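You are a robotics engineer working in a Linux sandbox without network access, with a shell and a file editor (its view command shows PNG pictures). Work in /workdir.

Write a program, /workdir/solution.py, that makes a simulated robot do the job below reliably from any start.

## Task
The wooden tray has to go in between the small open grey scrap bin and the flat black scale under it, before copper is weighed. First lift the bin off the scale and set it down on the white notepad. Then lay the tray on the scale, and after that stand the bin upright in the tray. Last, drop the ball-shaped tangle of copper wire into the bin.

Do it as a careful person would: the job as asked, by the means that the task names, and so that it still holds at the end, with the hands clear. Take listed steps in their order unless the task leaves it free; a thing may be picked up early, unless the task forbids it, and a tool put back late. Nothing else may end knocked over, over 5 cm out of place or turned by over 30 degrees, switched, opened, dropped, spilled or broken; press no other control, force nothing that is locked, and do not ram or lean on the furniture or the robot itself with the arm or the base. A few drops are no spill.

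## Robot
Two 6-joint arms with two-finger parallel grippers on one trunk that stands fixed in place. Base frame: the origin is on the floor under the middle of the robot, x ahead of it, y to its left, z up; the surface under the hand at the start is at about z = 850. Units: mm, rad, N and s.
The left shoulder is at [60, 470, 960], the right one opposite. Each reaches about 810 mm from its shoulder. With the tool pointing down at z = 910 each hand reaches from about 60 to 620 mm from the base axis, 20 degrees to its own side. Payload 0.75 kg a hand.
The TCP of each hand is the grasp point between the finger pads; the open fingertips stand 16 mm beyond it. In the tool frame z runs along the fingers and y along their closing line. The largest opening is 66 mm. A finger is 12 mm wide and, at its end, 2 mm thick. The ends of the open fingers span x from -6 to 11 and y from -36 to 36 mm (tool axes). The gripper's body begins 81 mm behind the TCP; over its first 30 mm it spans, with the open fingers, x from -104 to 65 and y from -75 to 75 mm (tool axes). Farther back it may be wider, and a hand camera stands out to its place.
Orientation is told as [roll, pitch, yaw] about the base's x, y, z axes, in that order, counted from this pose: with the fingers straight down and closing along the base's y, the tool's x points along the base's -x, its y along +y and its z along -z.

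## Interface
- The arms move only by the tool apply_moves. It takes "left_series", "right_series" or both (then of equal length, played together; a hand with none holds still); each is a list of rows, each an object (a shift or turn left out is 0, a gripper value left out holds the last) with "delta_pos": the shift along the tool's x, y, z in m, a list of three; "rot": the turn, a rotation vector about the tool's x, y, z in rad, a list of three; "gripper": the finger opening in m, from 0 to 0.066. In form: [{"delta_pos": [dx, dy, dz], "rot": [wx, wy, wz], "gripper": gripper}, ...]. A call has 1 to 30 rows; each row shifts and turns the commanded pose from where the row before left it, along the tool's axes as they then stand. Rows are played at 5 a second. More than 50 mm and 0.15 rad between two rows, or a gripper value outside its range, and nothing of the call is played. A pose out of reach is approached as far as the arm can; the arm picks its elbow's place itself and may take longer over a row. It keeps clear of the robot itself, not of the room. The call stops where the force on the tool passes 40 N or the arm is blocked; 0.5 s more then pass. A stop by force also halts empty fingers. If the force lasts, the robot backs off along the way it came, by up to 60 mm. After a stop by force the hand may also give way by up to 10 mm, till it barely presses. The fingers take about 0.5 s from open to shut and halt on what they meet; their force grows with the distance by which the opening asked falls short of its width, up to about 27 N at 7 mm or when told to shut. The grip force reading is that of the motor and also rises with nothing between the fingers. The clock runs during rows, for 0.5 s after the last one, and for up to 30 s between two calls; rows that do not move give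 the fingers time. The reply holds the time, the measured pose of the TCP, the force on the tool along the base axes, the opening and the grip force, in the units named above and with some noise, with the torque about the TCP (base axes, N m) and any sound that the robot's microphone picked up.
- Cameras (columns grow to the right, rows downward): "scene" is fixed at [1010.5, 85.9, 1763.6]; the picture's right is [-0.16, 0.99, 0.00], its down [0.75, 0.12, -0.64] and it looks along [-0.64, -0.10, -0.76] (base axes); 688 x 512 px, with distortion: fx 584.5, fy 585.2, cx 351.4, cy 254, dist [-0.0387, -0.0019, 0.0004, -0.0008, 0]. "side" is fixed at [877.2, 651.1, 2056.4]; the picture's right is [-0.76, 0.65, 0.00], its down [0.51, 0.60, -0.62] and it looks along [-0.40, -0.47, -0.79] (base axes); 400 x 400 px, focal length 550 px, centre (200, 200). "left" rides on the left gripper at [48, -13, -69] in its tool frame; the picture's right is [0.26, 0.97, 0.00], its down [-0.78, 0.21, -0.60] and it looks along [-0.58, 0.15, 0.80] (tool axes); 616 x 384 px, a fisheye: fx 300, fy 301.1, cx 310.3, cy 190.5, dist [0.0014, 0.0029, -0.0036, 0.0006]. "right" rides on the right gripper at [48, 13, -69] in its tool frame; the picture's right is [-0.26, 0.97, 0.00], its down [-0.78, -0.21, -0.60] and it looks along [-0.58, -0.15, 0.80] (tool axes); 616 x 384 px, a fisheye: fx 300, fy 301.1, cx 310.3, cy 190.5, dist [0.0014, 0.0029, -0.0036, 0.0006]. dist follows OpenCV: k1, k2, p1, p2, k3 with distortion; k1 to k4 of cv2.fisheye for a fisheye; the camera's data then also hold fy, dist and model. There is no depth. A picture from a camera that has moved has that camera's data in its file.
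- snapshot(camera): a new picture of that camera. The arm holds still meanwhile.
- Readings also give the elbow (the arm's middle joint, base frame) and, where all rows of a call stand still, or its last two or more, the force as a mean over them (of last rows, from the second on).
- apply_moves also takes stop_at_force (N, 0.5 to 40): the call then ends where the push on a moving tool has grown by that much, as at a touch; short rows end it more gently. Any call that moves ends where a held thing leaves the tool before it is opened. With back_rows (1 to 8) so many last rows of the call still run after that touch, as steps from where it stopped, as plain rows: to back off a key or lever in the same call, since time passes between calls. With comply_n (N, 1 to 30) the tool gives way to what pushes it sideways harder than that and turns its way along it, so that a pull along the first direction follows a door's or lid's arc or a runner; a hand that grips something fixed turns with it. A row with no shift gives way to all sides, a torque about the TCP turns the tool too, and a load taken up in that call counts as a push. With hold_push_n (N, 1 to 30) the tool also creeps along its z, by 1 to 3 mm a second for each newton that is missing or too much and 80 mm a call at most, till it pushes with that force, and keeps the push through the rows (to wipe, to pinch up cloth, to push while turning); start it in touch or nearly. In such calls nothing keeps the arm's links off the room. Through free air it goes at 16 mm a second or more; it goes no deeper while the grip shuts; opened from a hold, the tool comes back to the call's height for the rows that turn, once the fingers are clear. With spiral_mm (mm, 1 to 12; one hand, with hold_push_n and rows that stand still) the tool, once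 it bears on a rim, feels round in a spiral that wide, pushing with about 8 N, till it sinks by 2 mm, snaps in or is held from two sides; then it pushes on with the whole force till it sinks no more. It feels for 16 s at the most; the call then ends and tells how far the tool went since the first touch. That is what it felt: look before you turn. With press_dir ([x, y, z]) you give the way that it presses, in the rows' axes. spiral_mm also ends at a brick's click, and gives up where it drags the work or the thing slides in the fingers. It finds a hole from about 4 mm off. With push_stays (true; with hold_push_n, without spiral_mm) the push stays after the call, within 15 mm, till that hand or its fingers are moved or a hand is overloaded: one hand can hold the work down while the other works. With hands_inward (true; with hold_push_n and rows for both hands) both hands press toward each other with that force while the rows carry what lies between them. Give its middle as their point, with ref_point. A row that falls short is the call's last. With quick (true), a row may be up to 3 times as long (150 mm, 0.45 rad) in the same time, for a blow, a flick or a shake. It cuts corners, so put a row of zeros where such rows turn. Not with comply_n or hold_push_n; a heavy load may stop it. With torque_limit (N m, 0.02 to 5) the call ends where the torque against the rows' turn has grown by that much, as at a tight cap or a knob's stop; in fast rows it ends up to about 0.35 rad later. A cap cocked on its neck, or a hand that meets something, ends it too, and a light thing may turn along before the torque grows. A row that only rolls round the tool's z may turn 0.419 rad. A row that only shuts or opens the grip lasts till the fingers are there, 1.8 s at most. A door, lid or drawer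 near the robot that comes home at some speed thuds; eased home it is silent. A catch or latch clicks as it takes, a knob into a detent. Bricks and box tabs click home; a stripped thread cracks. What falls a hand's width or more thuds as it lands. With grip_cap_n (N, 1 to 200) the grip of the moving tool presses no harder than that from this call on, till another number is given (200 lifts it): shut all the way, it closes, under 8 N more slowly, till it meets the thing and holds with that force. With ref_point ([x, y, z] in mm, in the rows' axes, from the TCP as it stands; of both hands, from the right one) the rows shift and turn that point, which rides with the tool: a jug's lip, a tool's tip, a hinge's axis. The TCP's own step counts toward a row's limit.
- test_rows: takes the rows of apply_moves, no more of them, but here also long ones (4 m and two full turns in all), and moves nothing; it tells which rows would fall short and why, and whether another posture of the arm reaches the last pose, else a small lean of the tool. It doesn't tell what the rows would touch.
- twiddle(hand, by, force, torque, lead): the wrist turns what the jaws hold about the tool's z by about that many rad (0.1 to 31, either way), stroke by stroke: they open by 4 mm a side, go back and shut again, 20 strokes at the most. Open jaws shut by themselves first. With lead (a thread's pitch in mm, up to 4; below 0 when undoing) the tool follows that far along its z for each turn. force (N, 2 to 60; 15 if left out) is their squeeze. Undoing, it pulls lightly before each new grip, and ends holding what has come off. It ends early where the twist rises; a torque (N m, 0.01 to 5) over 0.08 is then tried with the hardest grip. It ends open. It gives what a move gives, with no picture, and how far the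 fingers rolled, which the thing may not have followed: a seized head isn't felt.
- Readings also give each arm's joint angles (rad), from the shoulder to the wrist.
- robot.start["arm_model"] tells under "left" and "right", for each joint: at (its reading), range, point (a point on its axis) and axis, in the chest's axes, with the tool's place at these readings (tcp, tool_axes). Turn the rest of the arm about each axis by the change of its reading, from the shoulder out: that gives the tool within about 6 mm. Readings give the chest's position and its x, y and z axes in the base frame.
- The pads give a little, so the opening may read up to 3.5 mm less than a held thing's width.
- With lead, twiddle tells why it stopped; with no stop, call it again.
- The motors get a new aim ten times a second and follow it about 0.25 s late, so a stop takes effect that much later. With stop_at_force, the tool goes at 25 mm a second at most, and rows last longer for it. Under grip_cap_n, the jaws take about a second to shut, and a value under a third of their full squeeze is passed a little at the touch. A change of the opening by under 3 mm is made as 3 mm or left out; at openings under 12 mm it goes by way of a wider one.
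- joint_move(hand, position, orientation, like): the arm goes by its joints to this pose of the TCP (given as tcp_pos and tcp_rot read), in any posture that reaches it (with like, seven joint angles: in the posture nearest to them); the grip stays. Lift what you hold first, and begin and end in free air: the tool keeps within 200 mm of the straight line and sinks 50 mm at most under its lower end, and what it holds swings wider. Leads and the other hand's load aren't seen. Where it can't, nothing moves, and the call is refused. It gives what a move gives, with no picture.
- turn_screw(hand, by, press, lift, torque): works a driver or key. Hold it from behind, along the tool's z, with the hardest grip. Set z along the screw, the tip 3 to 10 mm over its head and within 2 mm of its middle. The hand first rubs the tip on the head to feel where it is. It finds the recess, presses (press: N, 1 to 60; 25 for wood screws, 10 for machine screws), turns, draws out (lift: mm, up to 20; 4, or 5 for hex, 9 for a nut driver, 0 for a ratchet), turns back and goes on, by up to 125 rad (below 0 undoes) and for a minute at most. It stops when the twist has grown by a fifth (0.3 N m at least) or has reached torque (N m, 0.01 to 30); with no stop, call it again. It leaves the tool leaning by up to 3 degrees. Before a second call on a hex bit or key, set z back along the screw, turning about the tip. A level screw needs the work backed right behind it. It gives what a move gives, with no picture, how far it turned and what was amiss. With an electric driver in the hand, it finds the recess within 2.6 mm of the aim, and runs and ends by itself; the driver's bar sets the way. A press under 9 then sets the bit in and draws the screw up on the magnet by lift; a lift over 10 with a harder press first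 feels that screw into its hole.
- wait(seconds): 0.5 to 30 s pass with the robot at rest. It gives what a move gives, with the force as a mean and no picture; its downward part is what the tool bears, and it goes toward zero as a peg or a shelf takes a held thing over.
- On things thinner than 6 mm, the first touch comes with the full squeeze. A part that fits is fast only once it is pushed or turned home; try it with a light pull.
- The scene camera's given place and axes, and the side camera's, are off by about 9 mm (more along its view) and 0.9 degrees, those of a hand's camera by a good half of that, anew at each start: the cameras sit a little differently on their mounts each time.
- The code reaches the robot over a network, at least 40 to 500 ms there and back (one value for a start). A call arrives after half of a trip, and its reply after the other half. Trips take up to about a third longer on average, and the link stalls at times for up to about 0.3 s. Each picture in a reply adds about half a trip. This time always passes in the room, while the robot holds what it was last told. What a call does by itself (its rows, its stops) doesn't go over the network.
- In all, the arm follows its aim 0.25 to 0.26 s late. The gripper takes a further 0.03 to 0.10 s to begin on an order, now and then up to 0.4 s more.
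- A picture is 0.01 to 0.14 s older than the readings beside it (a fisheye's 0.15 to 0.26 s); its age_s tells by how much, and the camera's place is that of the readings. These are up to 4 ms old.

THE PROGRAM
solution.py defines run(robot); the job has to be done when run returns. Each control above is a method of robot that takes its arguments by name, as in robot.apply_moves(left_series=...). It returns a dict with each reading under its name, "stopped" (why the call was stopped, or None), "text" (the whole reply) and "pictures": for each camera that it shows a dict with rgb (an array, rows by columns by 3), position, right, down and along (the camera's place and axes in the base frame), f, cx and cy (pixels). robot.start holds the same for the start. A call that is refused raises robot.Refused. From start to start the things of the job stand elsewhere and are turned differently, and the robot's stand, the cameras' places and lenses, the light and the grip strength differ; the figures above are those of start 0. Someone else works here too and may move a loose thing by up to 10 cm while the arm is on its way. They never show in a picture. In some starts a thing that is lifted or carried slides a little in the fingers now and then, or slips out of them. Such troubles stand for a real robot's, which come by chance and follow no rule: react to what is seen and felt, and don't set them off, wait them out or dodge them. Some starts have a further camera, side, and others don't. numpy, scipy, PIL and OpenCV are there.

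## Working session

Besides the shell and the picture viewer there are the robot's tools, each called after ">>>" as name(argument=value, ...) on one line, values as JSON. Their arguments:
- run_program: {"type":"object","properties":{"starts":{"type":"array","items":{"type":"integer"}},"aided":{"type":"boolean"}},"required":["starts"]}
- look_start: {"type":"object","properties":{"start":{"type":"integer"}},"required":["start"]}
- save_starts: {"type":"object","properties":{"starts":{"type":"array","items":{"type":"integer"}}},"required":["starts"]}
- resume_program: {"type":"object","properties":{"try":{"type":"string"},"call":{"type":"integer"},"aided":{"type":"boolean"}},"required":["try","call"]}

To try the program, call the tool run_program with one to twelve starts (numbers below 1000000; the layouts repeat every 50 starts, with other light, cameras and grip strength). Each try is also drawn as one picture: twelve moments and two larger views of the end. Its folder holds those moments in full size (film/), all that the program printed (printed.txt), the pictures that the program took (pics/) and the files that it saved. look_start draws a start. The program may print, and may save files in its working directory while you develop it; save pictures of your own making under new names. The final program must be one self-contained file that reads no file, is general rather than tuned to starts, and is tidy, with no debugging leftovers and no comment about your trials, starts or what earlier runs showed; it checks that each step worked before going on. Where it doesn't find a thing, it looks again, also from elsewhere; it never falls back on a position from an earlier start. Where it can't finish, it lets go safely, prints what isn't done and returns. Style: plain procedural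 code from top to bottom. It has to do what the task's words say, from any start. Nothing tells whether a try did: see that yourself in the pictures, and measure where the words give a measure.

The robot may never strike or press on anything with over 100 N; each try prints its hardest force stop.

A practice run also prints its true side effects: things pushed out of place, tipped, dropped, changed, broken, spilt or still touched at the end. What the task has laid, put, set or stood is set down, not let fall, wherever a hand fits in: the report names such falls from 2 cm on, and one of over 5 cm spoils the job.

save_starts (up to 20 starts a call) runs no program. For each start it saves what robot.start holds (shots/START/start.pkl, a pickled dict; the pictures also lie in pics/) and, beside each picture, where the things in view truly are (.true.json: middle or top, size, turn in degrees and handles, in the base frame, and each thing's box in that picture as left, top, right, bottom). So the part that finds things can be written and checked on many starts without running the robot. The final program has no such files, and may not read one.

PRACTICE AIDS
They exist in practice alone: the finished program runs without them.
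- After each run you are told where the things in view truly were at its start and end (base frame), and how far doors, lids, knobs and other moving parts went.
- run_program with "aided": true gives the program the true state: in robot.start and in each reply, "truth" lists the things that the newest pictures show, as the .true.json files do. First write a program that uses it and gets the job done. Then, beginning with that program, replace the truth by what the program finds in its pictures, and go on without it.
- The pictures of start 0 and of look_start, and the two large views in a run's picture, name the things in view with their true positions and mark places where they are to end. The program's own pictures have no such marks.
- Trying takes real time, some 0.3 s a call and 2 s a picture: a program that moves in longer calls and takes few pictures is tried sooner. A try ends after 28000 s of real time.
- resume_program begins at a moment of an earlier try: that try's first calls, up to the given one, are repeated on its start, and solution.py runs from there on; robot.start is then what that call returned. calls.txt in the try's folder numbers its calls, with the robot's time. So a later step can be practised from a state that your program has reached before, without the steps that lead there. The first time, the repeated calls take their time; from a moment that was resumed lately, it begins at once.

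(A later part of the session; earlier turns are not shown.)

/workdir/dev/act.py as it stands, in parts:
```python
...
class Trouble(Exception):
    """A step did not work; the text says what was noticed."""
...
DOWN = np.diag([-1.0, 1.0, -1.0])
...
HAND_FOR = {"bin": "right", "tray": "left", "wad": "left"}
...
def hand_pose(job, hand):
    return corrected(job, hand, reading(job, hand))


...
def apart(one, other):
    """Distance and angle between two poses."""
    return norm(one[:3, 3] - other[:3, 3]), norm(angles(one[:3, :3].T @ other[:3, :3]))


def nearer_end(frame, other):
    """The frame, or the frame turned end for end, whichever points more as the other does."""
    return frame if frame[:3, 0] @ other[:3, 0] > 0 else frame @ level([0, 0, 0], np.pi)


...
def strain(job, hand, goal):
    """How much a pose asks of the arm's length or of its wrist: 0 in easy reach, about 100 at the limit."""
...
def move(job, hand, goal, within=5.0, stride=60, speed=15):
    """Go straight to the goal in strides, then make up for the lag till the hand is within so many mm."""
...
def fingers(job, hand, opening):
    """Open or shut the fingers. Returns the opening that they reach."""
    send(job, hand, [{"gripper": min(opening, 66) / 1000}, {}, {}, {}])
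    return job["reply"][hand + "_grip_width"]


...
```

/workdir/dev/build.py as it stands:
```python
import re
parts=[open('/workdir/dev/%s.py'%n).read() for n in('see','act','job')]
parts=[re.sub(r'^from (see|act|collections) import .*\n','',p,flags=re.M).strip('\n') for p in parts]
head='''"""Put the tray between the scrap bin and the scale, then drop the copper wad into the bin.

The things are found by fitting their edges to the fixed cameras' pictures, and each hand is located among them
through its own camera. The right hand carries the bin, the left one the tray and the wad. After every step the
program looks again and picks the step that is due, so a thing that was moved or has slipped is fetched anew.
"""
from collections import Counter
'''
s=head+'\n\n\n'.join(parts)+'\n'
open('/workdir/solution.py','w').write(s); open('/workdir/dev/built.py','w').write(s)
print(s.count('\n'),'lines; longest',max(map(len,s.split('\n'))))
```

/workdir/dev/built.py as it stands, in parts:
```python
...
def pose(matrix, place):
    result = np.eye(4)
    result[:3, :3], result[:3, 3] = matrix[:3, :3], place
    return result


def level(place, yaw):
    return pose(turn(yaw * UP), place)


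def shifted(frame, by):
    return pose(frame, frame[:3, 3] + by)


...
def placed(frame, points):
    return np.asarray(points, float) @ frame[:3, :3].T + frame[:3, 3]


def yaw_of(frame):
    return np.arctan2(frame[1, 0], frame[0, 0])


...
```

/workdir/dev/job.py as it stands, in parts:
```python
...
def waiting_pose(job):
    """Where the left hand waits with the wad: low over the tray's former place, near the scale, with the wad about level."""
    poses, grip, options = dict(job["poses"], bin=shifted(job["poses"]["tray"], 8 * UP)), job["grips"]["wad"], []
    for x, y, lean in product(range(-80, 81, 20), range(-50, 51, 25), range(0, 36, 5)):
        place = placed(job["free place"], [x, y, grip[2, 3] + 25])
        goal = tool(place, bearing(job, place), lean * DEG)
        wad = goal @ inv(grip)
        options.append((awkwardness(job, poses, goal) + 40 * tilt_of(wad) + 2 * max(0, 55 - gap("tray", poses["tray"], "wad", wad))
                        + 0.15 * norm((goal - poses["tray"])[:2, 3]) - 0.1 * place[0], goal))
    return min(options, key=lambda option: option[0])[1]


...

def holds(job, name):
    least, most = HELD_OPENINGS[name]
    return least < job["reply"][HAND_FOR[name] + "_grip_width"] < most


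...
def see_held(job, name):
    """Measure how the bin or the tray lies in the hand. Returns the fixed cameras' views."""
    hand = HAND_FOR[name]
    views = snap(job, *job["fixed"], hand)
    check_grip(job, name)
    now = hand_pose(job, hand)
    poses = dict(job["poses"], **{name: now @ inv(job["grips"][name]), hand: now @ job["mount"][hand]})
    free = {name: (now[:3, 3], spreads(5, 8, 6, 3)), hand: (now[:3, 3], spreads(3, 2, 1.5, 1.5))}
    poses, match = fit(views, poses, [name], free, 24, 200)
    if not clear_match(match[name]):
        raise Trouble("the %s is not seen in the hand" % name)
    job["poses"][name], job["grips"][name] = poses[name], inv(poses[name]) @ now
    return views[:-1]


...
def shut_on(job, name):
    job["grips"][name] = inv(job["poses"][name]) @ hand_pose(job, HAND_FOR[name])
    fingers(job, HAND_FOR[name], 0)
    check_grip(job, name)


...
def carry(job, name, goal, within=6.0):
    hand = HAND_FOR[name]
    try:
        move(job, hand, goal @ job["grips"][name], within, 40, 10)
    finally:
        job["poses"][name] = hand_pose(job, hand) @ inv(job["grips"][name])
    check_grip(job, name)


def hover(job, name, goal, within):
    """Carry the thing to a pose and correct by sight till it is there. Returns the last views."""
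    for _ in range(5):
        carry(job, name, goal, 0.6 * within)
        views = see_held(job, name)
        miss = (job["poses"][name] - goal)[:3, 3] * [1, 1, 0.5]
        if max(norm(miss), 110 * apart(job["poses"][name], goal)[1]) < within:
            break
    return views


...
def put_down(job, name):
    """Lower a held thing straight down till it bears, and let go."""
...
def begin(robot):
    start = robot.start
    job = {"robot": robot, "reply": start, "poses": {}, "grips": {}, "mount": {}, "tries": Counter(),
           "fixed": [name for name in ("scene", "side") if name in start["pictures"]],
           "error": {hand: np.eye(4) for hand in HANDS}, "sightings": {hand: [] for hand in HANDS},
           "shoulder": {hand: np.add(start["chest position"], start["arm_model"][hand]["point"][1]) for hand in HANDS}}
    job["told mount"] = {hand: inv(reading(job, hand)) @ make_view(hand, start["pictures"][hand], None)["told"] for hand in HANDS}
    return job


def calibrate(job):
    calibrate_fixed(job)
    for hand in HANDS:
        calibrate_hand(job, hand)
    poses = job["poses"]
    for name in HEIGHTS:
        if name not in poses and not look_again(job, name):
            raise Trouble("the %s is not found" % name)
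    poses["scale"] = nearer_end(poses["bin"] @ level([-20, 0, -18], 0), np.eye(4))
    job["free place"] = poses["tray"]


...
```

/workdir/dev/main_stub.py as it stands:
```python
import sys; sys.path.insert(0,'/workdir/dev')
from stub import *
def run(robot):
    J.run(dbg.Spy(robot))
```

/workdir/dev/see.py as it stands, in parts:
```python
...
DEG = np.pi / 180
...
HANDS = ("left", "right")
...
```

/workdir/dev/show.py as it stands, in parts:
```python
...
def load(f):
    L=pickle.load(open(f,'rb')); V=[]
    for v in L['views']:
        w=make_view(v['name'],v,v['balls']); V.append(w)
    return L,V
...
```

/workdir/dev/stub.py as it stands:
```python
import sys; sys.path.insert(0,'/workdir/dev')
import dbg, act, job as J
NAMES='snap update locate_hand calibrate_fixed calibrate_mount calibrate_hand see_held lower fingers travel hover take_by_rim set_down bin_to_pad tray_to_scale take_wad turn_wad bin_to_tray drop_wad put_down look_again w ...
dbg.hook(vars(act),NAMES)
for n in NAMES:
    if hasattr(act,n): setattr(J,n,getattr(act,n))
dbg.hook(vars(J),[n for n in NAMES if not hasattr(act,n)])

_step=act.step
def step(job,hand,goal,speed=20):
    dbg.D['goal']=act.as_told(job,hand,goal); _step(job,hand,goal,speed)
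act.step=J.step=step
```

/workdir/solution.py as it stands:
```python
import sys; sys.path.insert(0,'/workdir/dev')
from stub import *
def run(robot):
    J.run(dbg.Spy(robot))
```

```bash
cd /workdir; cp dev/built.py solution.py; f=runs/039_start110/dbg.txt; n=$(grep -n "passed its limit" $f | head -1 | cut -d: -f1); grep -n "^> bin_to_tray" $f; sed -n "$((n-32)),$((n+28))p" $f | cut -c1-215
```

```text
244:> bin_to_tray
337:> bin_to_tray
344:> bin_to_tray
372:> bin_to_tray
385:> bin_to_tray
391:> bin_to_tray
405:> bin_to_tray
> see_held bin
  snap 240 scene side right
< see_held [-12.9 -75.2 128.3]  | bin [475.5   2.5 968.4] y-85.8 t3.2 (e [ 0.5  0.1 -0.6] -0 T3)
  #241 t332.7 r n4 [ 395.3    8.1 1034.7] [  0.5 -14.6  88. ] cmd [ 4.  14.2  9.4] miss [ -1.5 -10.1  -6.6] p-2.0 g3.0/22 F[-1 -3  0]
  #242 t334.0 r n3 [ 395.7   12.4 1040.3] [  0.2 -16.4  87.3] cmd [ 2.  10.6  9.9] miss [-1.2 -5.9 -0.7] p-2.1 g3.0/22 F[-2 -2  0]
  #243 t335.1 r n2 [ 396.1   15.3 1037.7] [  0.3 -16.7  87.1] cmd [1.6 6.4 4. ] miss [-0.8 -3.  -3. ] p-5.8 g3.0/22 F[ 1  0 -3]
  #244 t336.2 r n2 [ 396.3   15.1 1030.1] [  0.9 -15.7  86.2] cmd [-0.3  1.4 13.2] miss [ -0.7  -3.2 -10.6] p-14.3 g3.0/22 F[  3   3 -10]
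  #245 t337.5 r n3 [ 394.7   14.2 1028.4] [  1.6 -15.3  85.6] cmd [0.2 2.5 5.5] miss [ -2.3  -4.1 -12.4] p-13.5 g3.0/22 F[ 3  3 -9]
  #246 t338.6 r n3 [ 395.9   16.7 1022.8] [  1.6 -15.4  85.7] cmd [  4.1   6.5 -14.2] miss [ -1.1  -1.6 -18.1] p-7.2 g3.0/22 F[ 0  1 -4]
> see_held bin
  snap 250 scene side right
< see_held [-13.1 -74.6 128.6]  | bin [473.9  11.  956.4] y-89.2 t1.7 (e [ 0.9  0.5 -1.5] 0 T2)
  #251 t342.0 r n3 [ 395.2   16.4 1023.8] [  1.6 -15.3  85.6] cmd [ 3.8  3.7 13.9] miss [ -2.3  -2.1 -17.5] p-5.0 g3.0/22 F[-1 -1 -3]
  #252 t343.3 r n3 [ 395.6   16.6 1027.2] [  1.3 -15.8  85.5] cmd [ 3.1  3.  14.5] miss [ -2.   -1.9 -14.1] p-5.4 g3.0/22 F[-2 -2 -4]
  #253 t344.4 r n3 [ 395.7   16.6 1027.6] [  1.2 -15.8  85.5] cmd [2.7 2.9 9.7] miss [ -1.8  -1.9 -13.6] p-4.4 g3.0/22 F[-2 -2 -3]
  #254 t345.5 r n3 [ 395.9   17.3 1031. ] [  0.9 -16.3  85.5] cmd [ 2.5  2.7 12.3] miss [ -1.7  -1.2 -10.2] p-2.4 g3.0/22 F[-2 -2 -1]
> see_held bin
  snap 258 scene side right
< see_held [-13.4 -74.7 129.8]  | bin [475.8  12.9 965.2] y-89.8 t0.4 (e [-0.1 -0.6 -1.7] -0 T1)
  #259 t349.0 r n3 [ 395.9   17.3 1033.5] [  0.7 -16.6  85.6] cmd [ 2.   2.  14.4] miss [-1.7 -1.6 -8.7] p-4.0 g3.0/22 F[-2 -1 -2]
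  #260 t350.1 r n2 [ 397.1   16.8 1033.2] [  0.4 -16.4  85.6] cmd [2.2 2.3 8.7] miss [-0.5 -2.1 -8.9] p-4.1 g3.0/22 F[ 0 -1 -1]
  #261 t351.2 r n2 [ 397.4   17.1 1035.1] [  0.2 -16.7  85.6] cmd [1.  2.8 8.5] miss [-0.2 -1.8 -7. ] p-4.1 g3.0/22 F[-1 -2 -2]
  #262 t352.3 r n2 [ 397.4   17.2 1035.3] [  0.2 -16.8  85.7] cmd [0.7 2.5 6.5] miss [-0.1 -1.6 -6.7] p-4.1 g3.0/22 F[-1 -1 -2]
  #263 t353.4 r n2 [ 397.4   17.4 1035.5] [  0.1 -16.8  85.7] cmd [0.7 2.4 6.5] miss [-0.2 -1.5 -6.5] p-4.0 g3.0/22 F[ 0 -2 -2]
  #264 t354.5 r n2 [ 397.4   17.6 1035.5] [  0.1 -16.9  85.7] cmd [0.8 2.2 6.4] miss [-0.2 -1.3 -6.5] p-4.9 g3.0/22 F[ 0  0 -2]
  #265 t355.6 r n2 [ 398.6   18.6 1034.1] [  0.  -17.   85.7] cmd [0.8 2.2 3.7] miss [ 1.  -0.3 -7.9] p-6.0 g3.0/22 F[ 1  0 -3]
> see_held bin
  snap 269 scene side right
< see_held [-12.7 -74.5 129. ]  | bin [479.   15.4 969.5] y-89.8 t0.6 (e [ 0.1 -0.2 -0.5] -0 T1)
> lower right [ 403.4   26.8 1005. ]
  #270 t359.7 r n5 [ 397.9   19.  1015.6] [  0.9 -15.9  85.6] cmd [-1.8 -1.8 -2.5] miss [ 0.1  0.9 -6. ] p-12.8 g3.0/22 F[21 27  5]
  #271 t361.1 r n4 [ 394.9   17.7 1009.5] [  1.  -15.7  85.7] cmd [ -1.1  -1.7 -11.6] miss [-2.6 -0.4  2.1] p-2.5 g3.0/22 F[-22 -25 -14]
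! lower Trouble('the right arm stopped in row 4 (right hand): the force on the tool passed its limit at 40 N (the readings are from after the stop); the commanded pose is now the measured one')
! set_down Trouble('the right arm stopped in row 4 (right hand): the force on the tool passed its limit at 40 N (the readings are from after the stop); the commanded pose is now the measured one')
! bin_to_tray Trouble('the right arm stopped in row 4 (right hand): the force on the tool passed its limit at 40 N (the readings are from after the stop); the commanded pose is now the measured one')
> bin_to_tray
> take_by_rim bin .
  #272 t362.6 r n5 [ 396.2   19.2 1032.8] [  0.4 -16.8  85.3] cmd [ 4.   2.3 33.2] miss [-2.5 -0.6 -8.6] p-2.5 g3.0/22 F[-6 -6 -3]
  #273 t363.8 r n2 [ 397.8   21.2 1025.2] [  0.6 -16.5  85.2] cmd [ 3.3  1.  11.8] miss [ -1.3   1.5 -16. ] p-7.5 g3.0/22 F[ 2  2 -4]
  #274 t364.9 r n3 [ 399.    21.8 1002.6] [  1.9 -14.5  85.1] cmd [ 2.4 -0.1  5.5] miss [ -0.1   2.1 -38.7] p-13.9 g3.0/22 F[ 6  9 -7]
  #275 t366.2 r n5 [ 397.7   19.7 1007.6] [  1.8 -14.5  85.4] cmd [ 2.   0.3 12.3] miss [ -1.4   0.  -34.1] p-2.5 g3.0/22 F[ -8 -11  -5]
! bin_to_tray Trouble('the right hand does not get to its place')
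> bin_to_tray
> take_by_rim bin .
  #276 t367.9 r n5 [ 394.    12.8 1058.7] [ -0.8 -18.2  85.6] cmd [-4.9 -6.6 57.8] miss [-0.5 -2.5 17. ] p-4.7 g3.0/22 F[-2 -3 -4]
  #277 t369.2 r n3 [ 395.    15.4 1033.7] [  0.7 -16.   85.8] cmd [  1.3   3.6 -19.8] miss [ 0.5 -0.1 -7.2] p-8.2 g3.0/22 F[ 3  3 -3]
  #278 t370.4 r n2 [ 396.6   18.1 1005.1] [  2.3 -13.8  85.5] cmd [ 0.8  1.5 -4.6] miss [  2.    2.7 -36.3] p-14.7 g3.0/22 F[ 6 10 -8]
  #279 t372.1 r n5 [ 392.1   10.9 1057.2] [ -0.5 -17.5  86. ] cmd [-2.1 -2.8 36.8] miss [-2.4 -4.4 15.3] p-5.5 g3.0/22 F[-2 -3 -5]
> see_held bin
  snap 283 scene side right
< see_held [-13.4 -74.7 128.5]  | bin [473.6  10.  996.2] y-89.7 t2.9 (e [ 0.7  0.5 -0.7] -0 T3)
> hover bin [474.8  12.  914. ] 7
  #284 t375.5 r n3 [ 394.8   15.1 1041.8] [  0.1 -16.7  85.7] cmd [  3.    5.9 -22.6] miss [ 0.5 -1.   1.2] p-13.3 g3.0/22 F[ 8  9 -5]
> see_held bin
  snap 288 scene side right
< see_held [-16.4 -72.8 130.8]  | bin [473.2   9.8 975.3] y-89.7 t1.8 (e [ 0.3  0.3 -0.6] -0 T2)
> hover bin [475.1  12.9 913.1] 12
> see_held bin
  snap 292 scene side right
< see_held [-16.3 -72.9 130.6]  | bin [473.    9.7 975.7] y-89.7 t1.8 (e [-0.   0.3 -1.3] -0 T2)
< update True  | tray [477.7  13.7 883. ] y90.7 t0.0 (e [-0.2  0.2  0.1] 0 T0)
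```

```bash
cd /workdir; f=runs/039_start114/dbg.txt; n=$(grep -n "passed its limit" $f | head -1 | cut -d: -f1); sed -n "$((n-18)),$((n+8))p" $f | cut -c1-215
```

```text
< update True  | wad [620.7  63.2 886. ] y11.2 t0.0 (e [-0.3 -0.   0.1] -1 T0)
> take_wad
> fingers left 66
  #150 t247.1 l n4 [ 300.6  327.4 1131.8] [-0.3 -6.6  2.8] cmd [0. 0. 0.] miss [0.5 1.  2.6] p-14.1 g65.8/0 F[ 2 -3 -4]
< fingers 65.8
> travel left [611.8  64.9 954.1] 975.0
  #151 t249.1 l n5 [ 381.9  269.8 1087.5] [ -0.1 -13.6   0.3] cmd [ 83.2 -63.5 -48.3] miss [ 1.1  3.9 -5.1] p-0.3 g65.8/0 F[-11   8  -7]
  #152 t251.0 l n5 [ 461.   203.9 1054.5] [ -1.3 -22.4  -2. ] cmd [ 80.  -64.  -34.6] miss [-0.9 -1.9  1.6] p1.5 g65.8/0 F[-13  11  -5]
  #153 t252.9 l n5 [ 544.9  146.2 1015.8] [ -1.  -30.7  -4.9] cmd [ 82.5 -58.2 -41.1] miss [1.5 0.4 2.6] p0.7 g65.8/0 F[-16  14  -5]
  #154 t254.8 l n5 [627.8  81.3 971.6] [ -0.7 -38.7  -8. ] cmd [ 79.8 -60.5 -42.3] miss [ 3.1 -4.4 -1.9] p0.2 g65.8/0 F[-22  20  -5]
  #155 t256.5 l n3 [623.9  83.3 951.1] [ -1.2 -38.6  -7.8] cmd [-2.6  6.1  5.2] miss [-2.  -3.5 -0.9] p-8.8 g65.8/0 F[ 28 -25   2]
  snap 159 scene side left
< update True  | wad [620.7  63.1 886. ] y11.3 t0.0 (e [-0.2 -0.   0.1] -1 T0)
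< hand left True [-10.3 -15.1   1.6] [ 1.2 -1.7 -2.9] by [ 3.8  6.9 -0.4]
  #160 t261.9 l n2 [625.5  82.5 953.2] [ -2.4 -39.1  -6.5] cmd [ -1.6  -4.8 -24.3] miss [3.3 2.5 5.7] p0.2 g65.8/0 F[-7  8  1]
  #161 t263.3 l n2 [622.1  78.2 953.7] [ -2.6 -39.2  -6.3] cmd [-2.2 -3.3 -2.3] miss [-0.2 -1.8  6.2] p0.4 g65.8/0 F[ 3 -2  5]
  #162 t264.7 l n2 [622.8  78.6 952.2] [ -2.  -38.8  -6.4] cmd [ 1.7  0.5 -1. ] miss [ 0.5 -1.4  4.7] p0.7 g65.8/0 F[-26  23  -5]
  #163 t266.5 l n2 [621.4  79.7 948.3] [ -1.3 -38.1  -7.4] cmd [-1.5  2.3 20. ] miss [-0.9 -0.3  0.8] p-1.8 g65.8/0 F[-23  20  -7]
! take_wad Trouble('the left arm stopped in row 2 (left hand): the force on the tool passed its limit at 40 N (the readings are from after the stop); the commanded pose is now the measured one')
> fingers left 65.8
  #164 t268.2 l n4 [621.6  79.6 948.8] [ -1.3 -38.2  -7.3] cmd [0. 0. 0.] miss [ 0.2 -0.1  0.5] p-1.7 g65.8/0 F[-20  18  -6]
< fingers 65.8
  #165 t269.8 l n3 [612.2  82.9 966.1] [ -1.1 -38.   -7.4] cmd [-11.    3.   38.9] miss [ 0.1  1.5 -5.8] p-10.3 g65.8/0 F[ 26 -22   1]
  #166 t271.5 l n4 [602.2  84.  990.4] [ -0.9 -37.7  -7.7] cmd [-9.  -0.2 31.3] miss [-0.4  0.8 -4.5] p-10.1 g65.8/0 F[ 1 -1 -8]
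  #167 t273.0 l n3 [ 593.1   85.1 1019.4] [ -1.5 -38.2  -7.1] cmd [-9.1  0.9 27.6] miss [-0.   0.2  1.4] p-9.8 g65.8/0 F[ 0  2 -9]
> travel left [ 290.  310. 1130.]
  #168 t275.0 l n5 [ 518.5  143.5 1052.8] [ -2.  -30.7  -4.9] cmd [-74.3  60.9  22.2] miss [-1.4 -1.6  6.1] p-9.9 g65.8/0 F[ 17 -16   5]
```

```bash
cd /workdir; f=runs/039_start110/dbg.txt; sed -n "244,301p" $f | grep -v "snap\|> see_held" | cut -c1-140; echo ...; sed -n "362,440p" $f | grep -v "snap\|> see_held\|> take_by" | cut -c1-140
```

```text
> bin_to_tray
> take_by_rim bin .
> fingers right 44
  #187 t264.6 r n4 [ 285.9 -315.8 1128.4] [-0.6 -4.8 -5.7] cmd [0. 0. 0.] miss [-0.3  0.1  0.1] p-6.1 g44.0/0 F[-4 -2 -6]
< fingers 44.0
> travel right [ 319.7 -306.8 1020.3] 975.0
  #188 t266.8 r n7 [ 291.9 -315.9 1100. ] [ 6.7 -7.9 30.1] cmd [  3.2  -1.4 -26.3] miss [-0.3 -1.1 -1.4] p-12.3 g44.0/0 F[9 7 9]
  #189 t269.1 r n7 [ 298.4 -311.7 1074.1] [ 11.6 -15.9  66.9] cmd [  8.4   4.9 -32.1] miss [ 0.3  0.5 -0.1] p-3.1 g44.0/0 F[2 2 6]
  #190 t271.2 r n7 [ 305.1 -309.7 1047.1] [ 10.9 -24.5 104.6] cmd [  9.1   3.2 -21.5] miss [ 0.8 -0.1 -2. ] p-2.9 g44.0/0 F[-12  -2  -7]
  #191 t273.3 r n7 [ 311.7 -308.3 1024.5] [  3.9 -31.2 144.9] cmd [  6.2   1.3 -23.2] miss [ 0.6  0.1 -0.3] p-2.3 g44.0/0 F[-14  -4  -6]
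< update True  | bin [ 354.9 -243.9  920.8] y-29.3 t0.0 (e [ 0.2 -0.1  0.9] 0 T0)
< hand right True [12.6  2.2 -4.7] [ 2.  -3.6  4. ] by [4.8 0.  1.7]
> lower right [ 319.7 -306.7  965.3] 0
  #196 t280.2 r n5 [ 306.7 -308.8 1011.9] [  4.4 -29.4 145.1] cmd [-9.6 -2.2 -8.6] miss [-0.4  0.1 -0.7] p-15.4 g44.0/0 F[16  4  3]
  #197 t282.0 r n5 [ 306.5 -308.9 1001.3] [  4.  -28.5 144.6] cmd [  1.    0.2 -18.3] miss [-0.4 -0.1  1.4] p-1.0 g44.0/0 F[4 1 7]
  #198 t283.7 r n5 [ 306.6 -308.7  989.7] [  4.1 -28.7 144.7] cmd [  0.3   0.2 -12. ] miss [-0.2 -0.   0.4] p0.5 g44.0/0 F[2 0 7]
  #199 t285.5 r n5 [ 307.2 -308.2  978.4] [  3.8 -28.9 145. ] cmd [  0.2   0.1 -12. ] miss [0.4 0.4 0.7] p0.6 g44.0/0 F[2 1 7]
  #200 t286.8 r n3 [ 306.8 -308.6  972.9] [  4.  -29.2 144.5] cmd [-0.4 -0.3 -4.7] miss [ 0.  -0.1 -0.8] p-0.3 g44.0/0 F[3 1 6]
  #201 t288.1 r n3 [ 305.9 -308.5  968.1] [  3.9 -29.1 144.1] cmd [ 0.   0.3 -4. ] miss [-0.9 -0.2 -0.8] p-2.4 g44.0/0 F[5 2 6]
< lower -1.7022411319289859
> fingers right 0
  #202 t289.8 r n4 [ 305.9 -308.4  968. ] [  3.7 -29.1 144.5] cmd [0. 0. 0.] miss [ 0.   0.1 -0.1] p0.0 g3.0/22 F[ 2 -1  6]
< fingers 3.0
  #203 t291.3 r n4 [ 307.  -308.8  994.5] [  3.8 -28.8 143.9] cmd [ 2.7  0.9 41. ] miss [ 1.1 -0.4 -1.6] p-20.3 g3.0/22 F[ -1   0 -12]
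  #204 t292.8 r n4 [ 306.5 -309.8 1023.5] [  4.2 -28.8 143.9] cmd [-1.1  0.  29.4] miss [ 0.6 -1.  -0.4] p-21.6 g3.0/22 F[  0   0 -13]
< see_held [ -0.4 -72.2 104.6]  | bin [ 354.7 -247.6  974.1] y-30.2 t3.3 (e [0.  0.2 0.2] 0 T3)
> hover bin [ 402.9 -144.7  912.5] 12
  #209 t296.8 r n5 [ 313.2 -281.  1021.3] [  5.2 -28.7 137.8] cmd [  9.   31.7 -12.2] miss [-0.2 -2.1 -2.9] p-3.6 g3.0/22 F[-13  -6  -7]
  #210 t298.5 r n5 [ 321.1 -248.7 1023.5] [  4.  -27.8 132.4] cmd [ 7.4 32.4  2.3] miss [ 0.5 -0.1 -0.2] p-2.6 g3.0/22 F[-13  -8  -8]
  #211 t300.2 r n5 [ 328.8 -218.6 1026.8] [  2.7 -27.3 126.7] cmd [ 6.7 30.3 -0.6] miss [ 1.  -0.2  3.9] p0.8 g3.0/22 F[-12 -10  -4]
  #212 t302.0 r n5 [ 335.7 -188.4 1021.6] [  3.7 -27.  120.6] cmd [ 6.5 30.8 -4.4] miss [ 0.7 -0.5 -0.4] p0.4 g3.0/22 F[-13 -10  -5]
< see_held [-16.2 -71.9 130.3]  | bin [ 408.4 -144.5  951. ] y-54.8 t10.6 (e [0.8 0.7 0. ] -0 T11)
  #217 t306.2 r n6 [ 326.5 -172.6 1045.2] [  6.  -16.3 121.3] cmd [-8.7 13.1 25.5] miss [-0.6  2.3 -2. ] p-4.9 g3.0/22 F[-14 -12 -12]
< see_held [-16.2 -71.9 131. ]  | bin [ 399.4 -137.9  970.6] y-53.0 t4.3 (e [-0.2  0.4 -0.4] -1 T5)
< update True  | tray [478.   14.6 883. ] y90.4 t0.0 (e [0.  0.1 0.1] -0 T0)
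> set_down bin [478.   14.6 876. ] 38 3
> hover bin [478.   14.6 914. ] 3
  #222 t312.2 r n5 [ 336.3 -140.6 1043.9] [  5.9 -15.3 115.8] cmd [11.5 32.8 -0.4] miss [-1.9 -1.  -1.7] p-1.8 g3.0/22 F[-14 -14 -10]
  #223 t313.9 r n5 [ 351.  -107.4 1046.3] [  4.6 -14.7 109.4] cmd [14.1 33.2  1.5] miss [0.6 0.  0.9] p-3.0 g3.0/22 F[-14 -16 -12]
  #224 t315.9 r n5 [ 363.9  -73.8 1044.6] [  3.4 -14.1 104. ] cmd [11.6 32.2 -1.3] miss [ 1.3  1.4 -0.4] p-1.7 g3.0/22 F[-10 -11  -6]
  #225 t317.8 r n5 [ 375.2  -41.8 1045.4] [  2.6 -13.6  97.5] cmd [11.3 31.3  1.4] miss [0.4 1.2 0.8] p-2.4 g3.0/22 F[ -9 -10  -6]
  #226 t319.7 r n5 [ 388.7   -9.1 1048. ] [  1.2 -13.8  92.1] cmd [12.4 31.7  0.9] miss [1.6 1.6 3.7] p-2.2 g3.0/22 F[-18 -23 -14]
  #227 t321.2 r n5 [ 390.8   -2.1 1047.8] [  0.6 -14.1  90.7] cmd [11.3 31.3 -1.7] miss [ -8.9 -23.8   3.8] p-2.4 g3.0/22 F[-5 -7 -4]
  #228 t322.3 r n4 [ 392.    -0.5 1041.4] [  0.9 -13.7  90.4] cmd [ 9.6 24.2 -0.5] miss [ -7.9 -22.1  -2.5] p-7.0 g3.0/22 F[6 5 0]
  #229 t323.4 r n4 [ 393.2    1.5 1027.8] [  1.7 -12.8  90. ] cmd [ 9.1 23.4 -6. ] miss [ -6.8 -20.1 -16.1] p-9.0 g2.6/22 F[ 0  0 -6]
< see_held [-18.5 -71.3 131.5]  | bin [471.3  -2.8 959.9] y-85.2 t0.7 (e [ 0.2  0.8 -1. ] 0 T1)
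  #234 t326.8 r n4 [ 393.3    2.3 1025.6] [  1.7 -12.6  89.9] cmd [ 8.8 24.1 -0.5] miss [ -7.2 -21.5 -19. ] p-2.1 g2.6/23 F[ -8 -11  -6]
  #235 t327.9 r n4 [ 393.2    5.  1036. ] [  0.3 -14.   90.5] cmd [ 7.6 22.  22.4] miss [ -7.4 -18.8  -8.6] p-0.7 g3.0/22 F[-4 -5 -1]
  #236 t329.0 r n4 [ 393.2    4.3 1029.7] [  1.  -13.1  89.6] cmd [ 8.  19.4 12.4] miss [ -7.5 -19.6 -14.6] p-1.7 g3.0/22 F[-4 -5 -2]
...
< update True  | tray [477.7  13.7 883. ] y90.7 t0.0 (e [-0.2  0.2  0.1] 0 T0)
> set_down bin [477.7  13.7 876. ] 38 3
> hover bin [477.7  13.7 914. ] 3
  #293 t382.9 r n2 [ 394.3   15.4 1041.4] [ -0.1 -16.7  86.1] cmd [  6.4   7.9 -25.6] miss [-4.6 -5.  -1.5] p-2.1 g3.0/22 F[-6 -8 -4]
  #294 t384.0 r n2 [ 395.7   16.9 1028.3] [  0.7 -15.6  85.6] cmd [5.  5.5 5.1] miss [ -3.2  -3.5 -14.6] p-9.7 g3.0/22 F[ 5  4 -4]
  #295 t385.1 r n3 [ 397.1   19.  1007.4] [  1.6 -14.2  85.7] cmd [ 4.7  5.3 -2.3] miss [ -1.8  -1.4 -35.7] p-10.0 g3.0/22 F[ 1  1 -7]
  #296 t386.2 r n5 [ 397.6   19.4 1005.2] [  1.7 -14.1  85.4] cmd [ 3.3  3.2 18.1] miss [ -1.3  -0.9 -38.2] p-6.9 g2.6/22 F[ 9 12  2]
! hover Trouble('the right hand does not get to its place')
! set_down Trouble('the right hand does not get to its place')
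! bin_to_tray Trouble('the right hand does not get to its place')
> bin_to_tray
  #297 t387.5 r n5 [ 394.5   16.7 1010.4] [  1.6 -13.5  85.9] cmd [-3.  -0.3 29.6] miss [  0.9  -1.  -33. ] p-2.0 g3.0/22 F[ -8 -10  -5]
  #298 t388.8 r n5 [ 393.5   16.7 1025.9] [  0.5 -14.8  86.3] cmd [-0.5  1.5 36.5] miss [ -0.2  -1.  -17.6] p-0.2 g3.0/22 F[-3 -6  0]
  #299 t389.9 r n3 [ 394.4   17.1 1018.4] [  0.9 -14.2  85.6] cmd [ 0.6  1.6 21.6] miss [  0.7  -0.7 -24.8] p-6.4 g3.0/22 F[-1 -3 -5]
< see_held [-14.6 -74.3 130.4]  | bin [474.   14.2 951.7] y-90.0 t2.5 (e [ 0.1 -0.3 -2.3] -1 T3)
> hover bin [472.3  10.8 914. ] 7
  #304 t393.3 r n4 [396.5  17.8 991.8] [  2.  -11.7  84.9] cmd [-1.2  0.3 17.1] miss [  4.2   1.7 -51.3] p-13.5 g3.0/22 F[ 6  6 -8]
  #305 t394.6 r n7 [ 396.3   19.9 1004. ] [  0.9 -13.3  85.8] cmd [-2.4  0.7 25.2] miss [  4.1   3.9 -39.5] p-3.7 g2.6/21 F[3 5 2]
! hover Trouble('the right hand does not get to its place')
! bin_to_tray Trouble('the right hand does not get to its place')
> bin_to_tray
  #306 t395.7 r n5 [ 393.7   17.2 1005.2] [  1.4 -12.6  86.1] cmd [-0.6  4.2 40. ] miss [ -1.6  -6.4 -38. ] p-1.4 g2.6/22 F[-6 -8 -2]
  #307 t396.8 r n5 [ 394.8   17.5 1010.7] [  0.8 -13.3  85.9] cmd [ 1.9  6.8 41.9] miss [ -0.5  -6.1 -32.7] p-3.0 g3.0/22 F[-4 -6 -3]
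  #308 t397.9 r n5 [ 393.8   17.2 1013.4] [  0.7 -13.3  85.9] cmd [ 0.7  6.5 35.4] miss [ -1.4  -6.4 -29.8] p-1.5 g3.0/22 F[-4 -5 -1]
! bin_to_tray Trouble('the right hand does not get to its place')
> bin_to_tray
  #309 t399.0 r n5 [ 394.2   17.7 1017.9] [  0.3 -13.9  86. ] cmd [-0.2  4.1 33.5] miss [  0.9  -3.2 -25.3] p-2.8 g3.0/22 F[-2 -4 -2]
  #310 t400.1 r n4 [ 394.9   17.3 1021.1] [ -0.3 -14.1  86. ] cmd [-0.5  3.6 28.4] miss [  1.5  -3.6 -22. ] p-3.9 g3.0/22 F[-1 -2 -2]
  #311 t401.2 r n4 [ 394.7   17.5 1021.2] [ -0.3 -14.1  86. ] cmd [-1.1  4.2 22.1] miss [  1.4  -3.4 -21.8] p-3.9 g3.0/22 F[-1 -3 -2]
< see_held [-13.8 -74.4 130.1]  | bin [475.4  14.1 956.2] y-89.8 t1.3 (e [ 0.5 -0.4 -1.8] -0 T1)
> hover bin [473.3  15.2 914. ] 7
  #316 t404.9 r n4 [ 394.6   17.8 1021.4] [ -0.4 -14.1  86. ] cmd [-0.8  3.2 19.7] miss [  1.4  -2.2 -21.2] p-5.0 g3.0/22 F[ 0  0 -2]
  #317 t406.0 r n4 [ 395.3   19.  1008.7] [  0.3 -13.2  85.7] cmd [-0.7  3.1 18.1] miss [  2.1  -1.1 -33.9] p-11.3 g3.0/22 F[ 2  3 -7]
  #318 t407.1 r n5 [395.1  18.9 980.8] [  2.1 -10.4  85.2] cmd [-0.5  3.1 12.6] miss [  1.9  -1.1 -62. ] p-12.8 g3.0/22 F[ 7  9 -6]
! hover Trouble('the right hand does not get to its place')
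! bin_to_tray Trouble('the right hand does not get to its place')
> bin_to_tray
  #319 t408.8 r n5 [ 392.3   17.7 1013.5] [  0.2 -12.9  86.3] cmd [-1.2 -1.5  6. ] miss [-0.6  1.7  1.4] p2.1 g3.0/21 F[-6 -6  2]
  #320 t410.1 r n4 [ 389.8   14.9 1015.1] [  0.9 -12.4  85.9] cmd [-1.1 -3.8 34.4] miss [ -0.9   1.6 -27.7] p-3.1 g3.0/22 F[-5 -6 -3]
  #321 t411.2 r n4 [ 390.6   15.2 1018.6] [  0.6 -12.8  85.6] cmd [ 1.3 -1.2 30.5] miss [ -0.1   2.  -24.4] p-3.7 g3.0/22 F[-2 -2 -2]
  #322 t412.3 r n4 [ 390.1   14.6 1021.1] [  0.5 -13.   85.7] cmd [ 0.6 -1.4 25.2] miss [ -0.6   1.3 -21.8] p-3.6 g3.0/22 F[-3 -4 -3]
< see_held [-13.7 -74.5 129.2]  | bin [470.3  11.4 956.4] y-89.8 t1.6 (e [ 0.3 -0.  -1.5] -0 T2)
> hover bin [470.8   8.2 914. ] 7
  #327 t415.7 r n3 [ 391.9   13.8 1023.1] [  0.  -13.   85.6] cmd [ 0.9 -0.4 18.5] miss [  1.2   0.6 -18.9] p-5.2 g3.0/22 F[ 1  0 -2]
  #328 t416.8 r n3 [392.5  14.6 996.4] [  1.6 -10.5  84.9] cmd [-0.6  0.3 15.3] miss [  1.9   1.5 -45.5] p-14.4 g3.0/22 F[ 8 10 -7]
  #329 t418.1 r n6 [ 391.7   17.8 1005.4] [  0.7 -12.1  86.1] cmd [-0.1  0.9 19.7] miss [  1.1   4.8 -37. ] p-5.1 g3.0/22 F[10 15  6]
! hover Trouble('the right hand does not get to its place')
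! bin_to_tray Trouble('the right hand does not get to its place')
> put_down wad
> lower left [411.9 283.  901.5]
  #330 t419.8 l n5 [406.4 284.9 906.8] [ -2.5 -34.1 -25.2] cmd [ -1.9   1.  -17.7] miss [ 0.5 -0.5  0.6] p-0.1 g59.6/22 F[ 1 -2  7]
  #331 t421.1 l n3 [405.5 285.1 902.2] [ -2.5 -34.1 -25.3] cmd [-0.4  0.7 -4. ] miss [-0.5 -0.5 -0.6] p-1.1 g59.6/22 F[ 1 -3  6]
  #332 t422.4 l n3 [406.7 286.8 900.5] [ -1.9 -34.1 -25.1] cmd [ 0.5  0.6 -4. ] miss [0.7 1.1 2.3] p3.0 g59.6/22 F[-4  2  9]
  #333 t423.7 l n3 [407.9 284.5 900.3] [ -2.2 -34.9 -25.8] cmd [-0.7 -1.1 -4. ] miss [ 1.9 -1.2  3.8] p3.6 g59.6/22 F[ 2  0 12]
  #334 t424.6 l n1 [407.9 284.5 900.3] [ -2.2 -34.9 -25.7] cmd [-0.   0.   4.1] miss [ 0.  -0.  -4.1] p-3.4 g59.6/23 F[ 3 -1  3]
< lower -0.3991815250590207
> fingers left 66
  #335 t426.4 l n4 [405.9 285.7 898.7] [ -2.6 -34.1 -24.9] cmd [0. 0. 0.] miss [-2.   1.2 -1.6] p-2.1 g65.9/0 F[-2  2  2]
< fingers 65.9
> put_down bin
> lower right [396.1  25.7 979.9]
  #336 t428.1 r n5 [ 388.7   14.  1005.1] [  0.6 -12.2  86.1] cmd [-0.8 -1.1  0.3] miss [-1.7 -2.9 11.5] p-2.3 g3.0/22 F[17 24 14]
  #337 t429.8 r n5 [ 390.5   16.3 1004.5] [  0.1 -13.1  86.1] cmd [  1.5   3.  -12. ] miss [ 0.3 -0.7 11.4] p3.8 g3.0/22 F[16 20 18]
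  #338 t430.7 r n1 [ 390.4   16.  1004.5] [  0.7 -12.2  85.9] cmd [0.  0.  9.5] miss [-0.1 -0.3 -9.5] p-2.2 g3.0/22 F[-19 -24 -12]
< lower 25.936113417426895
> fingers right 34
  #339 t432.4 r n4 [ 392.1   15.  1008.4] [  0.1 -12.1  86. ] cmd [0. 0. 0.] miss [ 1.7 -1.   3.9] p0.1 g33.7/0 F[-12 -16  -5]
< fingers 33.7
> fingers left 65.9
```

```bash
cd /workdir/dev; cat > t33.py <<'E'
import glob,re,numpy as np,sys
from act import *
job=dict(error={h:np.eye(4) for h in HANDS},shoulder=dict(left=np.array([60,470,960.]),right=np.array([60,-470,960.])))
import pickle; st=pickle.load(open('/workdir/shots/0/start.pkl','rb')); job['shoulder']={h:np.add(st["chest position"],st["arm_model"][h]["point"][1]) for h in HANDS}; print(job['shoulder'])
for f in sorted(sum([glob.glob(f'/workdir/runs/{p}_*/dbg.txt') for p in sys.argv[1:]],[])):
    M={}; task=None
    for l in open(f):
        m=re.match(r'> (bin_to_pad|tray_to_scale|bin_to_tray|take_wad|turn_wad|drop_wad)',l)
        if m: task=m[1]
        m=re.match(r'  #\d+ t\S+ (\w) n\d+ \[(.*?)\] \[(.*?)\]',l)
        if m and task:
            T=pose(Rotation.from_euler('xyz',np.array(m[3].split(),float)*DEG).as_matrix()@DOWN,np.array(m[2].split(),float))
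            M[task]=max(M.get(task,0),strain(job,dict(l='left',r='right')[m[1]],T))
    print(f.split('/')[-2][9:],*['%.0f'%M.get(t,-1) for t in ('bin_to_pad','tray_to_scale','bin_to_tray')],end=' | ')
E
python3 t33.py 023 024 032 039
```

```text
{'left': array([ 59.9, 470. , 959.9]), 'right': array([  59.9, -470. ,  959.9])}
1 6 10 9 | 14 6 10 6 | 17 10 0 2 | 20 7 0 0 | 25 15 8 20 | 31 11 0 0 | 4 8 3 0 | 7 5 17 7 | 10 17 0 5 | 11 7 12 0 | 12 14 0 3 | 18 43 0 16 | 22 7 2 3 | 8 17 0 0 | 26 24 0 12 | 27 31 2 13 | 28 7 0 3 | 29 24 0 0 | 30 10 1 1 | 33 9 3 0 | 34 6 0 1 | 35 4 8 5 | 36 8 0 3 | 38 4 0 3 | 39 21 1 0 | 68 42 0 14 | 103 8 0 0 | 104 6 2 0 | 105 17 3 5 | 106 12 0 1 | 110 18 0 103 | 111 5 11 1 | 112 13 0 0 | 114 5 8 9 | 118 48 0 18 | 122 10 1 1 | 131 12 2 0 | 132 32 5 18 | 
```

```bash
cd /workdir; python3 - <<'E'
p='/workdir/dev/job.py'; s=open(p).read()
def rep(old,new):
    global s
    assert s.count(old)==1,old; s=s.replace(old,new)
rep('''def holds(job, name):''','''def in_reach(job, name, goal):
    """Whether a held thing can be taken to a pose as it lies in the fingers."""
    return strain(job, HAND_FOR[name], goal @ job["grips"][name]) < 75


def holds(job, name):''')
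rep('''    job["grips"][name] = inv(job["poses"][name]) @ hand_pose(job, HAND_FOR[name])
    fingers''','''    job["taken from"][name] = job["poses"][name]
    job["grips"][name] = inv(job["poses"][name]) @ hand_pose(job, HAND_FOR[name])
    fingers''')
rep('''    try:
        move(job, hand, goal @ job["grips"][name], within, 40, 10)
''','''    try:
        if in_reach(job, name, goal):
            move(job, hand, goal @ job["grips"][name], within, 40, 10)
''')
rep('''110 * apart(job["poses"][name], goal)[1]) < within:''','''110 * apart(job["poses"][name], goal)[1]) < within or not in_reach(job, name, goal):''')
rep('''    hand = HAND_FOR[name]
    hover(job, name, shifted(goal, above * UP), within)
''','''    hand, over, origin = HAND_FOR[name], shifted(goal, above * UP), job["taken from"][name]
    hover(job, name, over, within)
    if not in_reach(job, name, over):
        hover(job, name, level([*origin[:2, 3], over[2, 3]], yaw_of(origin)), 8)
        put_down(job, name)
        raise Trouble("the %s has shifted in the fingers and is put back" % name)
''')
rep('''"grips": {}, "mount": {},''','''"grips": {}, "taken from": {}, "mount": {},''')
rep('''    job["free place"] = poses["tray"]
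''','')
rep('job["free place"]','job["taken from"]["tray"]')
open(p,'w').write(s)
E
grep -n 'taken from' dev/job.py
```

```text
111:        place = placed(job["taken from"]["tray"], [x, y, grip[2, 3] + 25])
261:    job["taken from"][name] = job["poses"][name]
315:    hand, over, origin = HAND_FOR[name], shifted(goal, above * UP), job["taken from"][name]
495:    job = {"robot": robot, "reply": start, "poses": {}, "grips": {}, "taken from": {}, "mount": {}, "tries": Counter(),
```

```bash
cd /workdir; python3 - <<'E'
p='/workdir/dev/job.py'; s=open(p).read()
s=s.replace('placed(job["taken from"]["tray"], [x','placed(job["free place"], [x')
old='''    poses["scale"] = nearer_end(poses["bin"] @ level([-20, 0, -18], 0), np.eye(4))
'''
assert old in s; s=s.replace(old,old+'''    job["free place"] = poses["tray"]
''')
open(p,'w').write(s)
E
python3 dev/build.py; cp dev/main_stub.py solution.py
```

```text
1307 lines; longest 137
```

>>> run_program(starts=[110], aided=true)

```text
start 110: the program ran to its end; ended at 582 s after 492 calls; force stops 0; side effects: parts bin is still touched; picture: runs/040_start110/film.png
truly, at the start (base frame, mm): parts bin middle [460.0, 40.0, 931.0], turned 90.0 degrees; notepad middle [341.0, -243.0, 854.0], turned -157.0 degrees; wooden tray middle [383.0, 373.0, 865.0], turned 74.0 degrees; kitchen scale pan top [458.0, 40.0, 868.0], turned -90.0 degrees; wooden tray top [383.0, 373.0, 858.0], turned 73.0 degrees; tangled copper wad middle [604.0, 176.0, 886.0], turned 83.0 degrees; parts bin top [460.0, 40.0, 873.0], turned 90.0 degrees; kitchen scale middle [440.0, 40.0, 859.0], turned -90.0 degrees; steel rule middle [624.0, -464.0, 851.0], turned 122.0 degrees
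truly, at the end (base frame, mm): parts bin middle [282.0, -262.0, 928.0], turned 71.0 degrees; notepad middle [342.0, -242.0, 854.0], turned -157.0 degrees; wooden tray middle [467.0, -102.0, 880.0], turned 83.0 degrees; kitchen scale pan top [458.0, 40.0, 868.0], turned -90.0 degrees; wooden tray top [467.0, -102.0, 873.0], turned 83.0 degrees; tangled copper wad middle [672.0, 232.0, 880.0], turned -169.0 degrees; parts bin top [298.0, -255.0, 873.0], turned 71.0 degrees; kitchen scale tare button middle [354.0, -15.0, 869.0], slid to -0.0 (shut 0.0, open 2.0); kitchen scale middle [440.0, 40.0, 859.0], turned -90.0 degrees; varnish tin lid middle [600.0, -210.0, 857.0], turned 90.0 degrees; copper wire hank middle [622.0, 340.0, 858.0], turned 42.0 degrees
truly, parts that move: kitchen scale tare button slides from 0 (shut) to 2 (open) mm: 1.1 at the start, -0 to 1.3 on the way, -0 at the end; small red pliers handle turns from 0 (shut) to 32 (open) degrees: 0 at the start, 0 to 0 on the way, 0 at the end
Trouble: the bin does not come to rest at its goal
Trouble: the bin does not come to rest at its goal
Trouble: the bin does not come to rest at its goal
Trouble: the bin does not come to rest at its goal
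Trouble: the bin does not come to rest at its goal
Trouble: the bin does not come to rest at its goal
Not done: set the bin on the notepad
Not done: lay the tray on the scale
Not done: stand the bin in the tray
Not done: drop the copper wad into the bin
```

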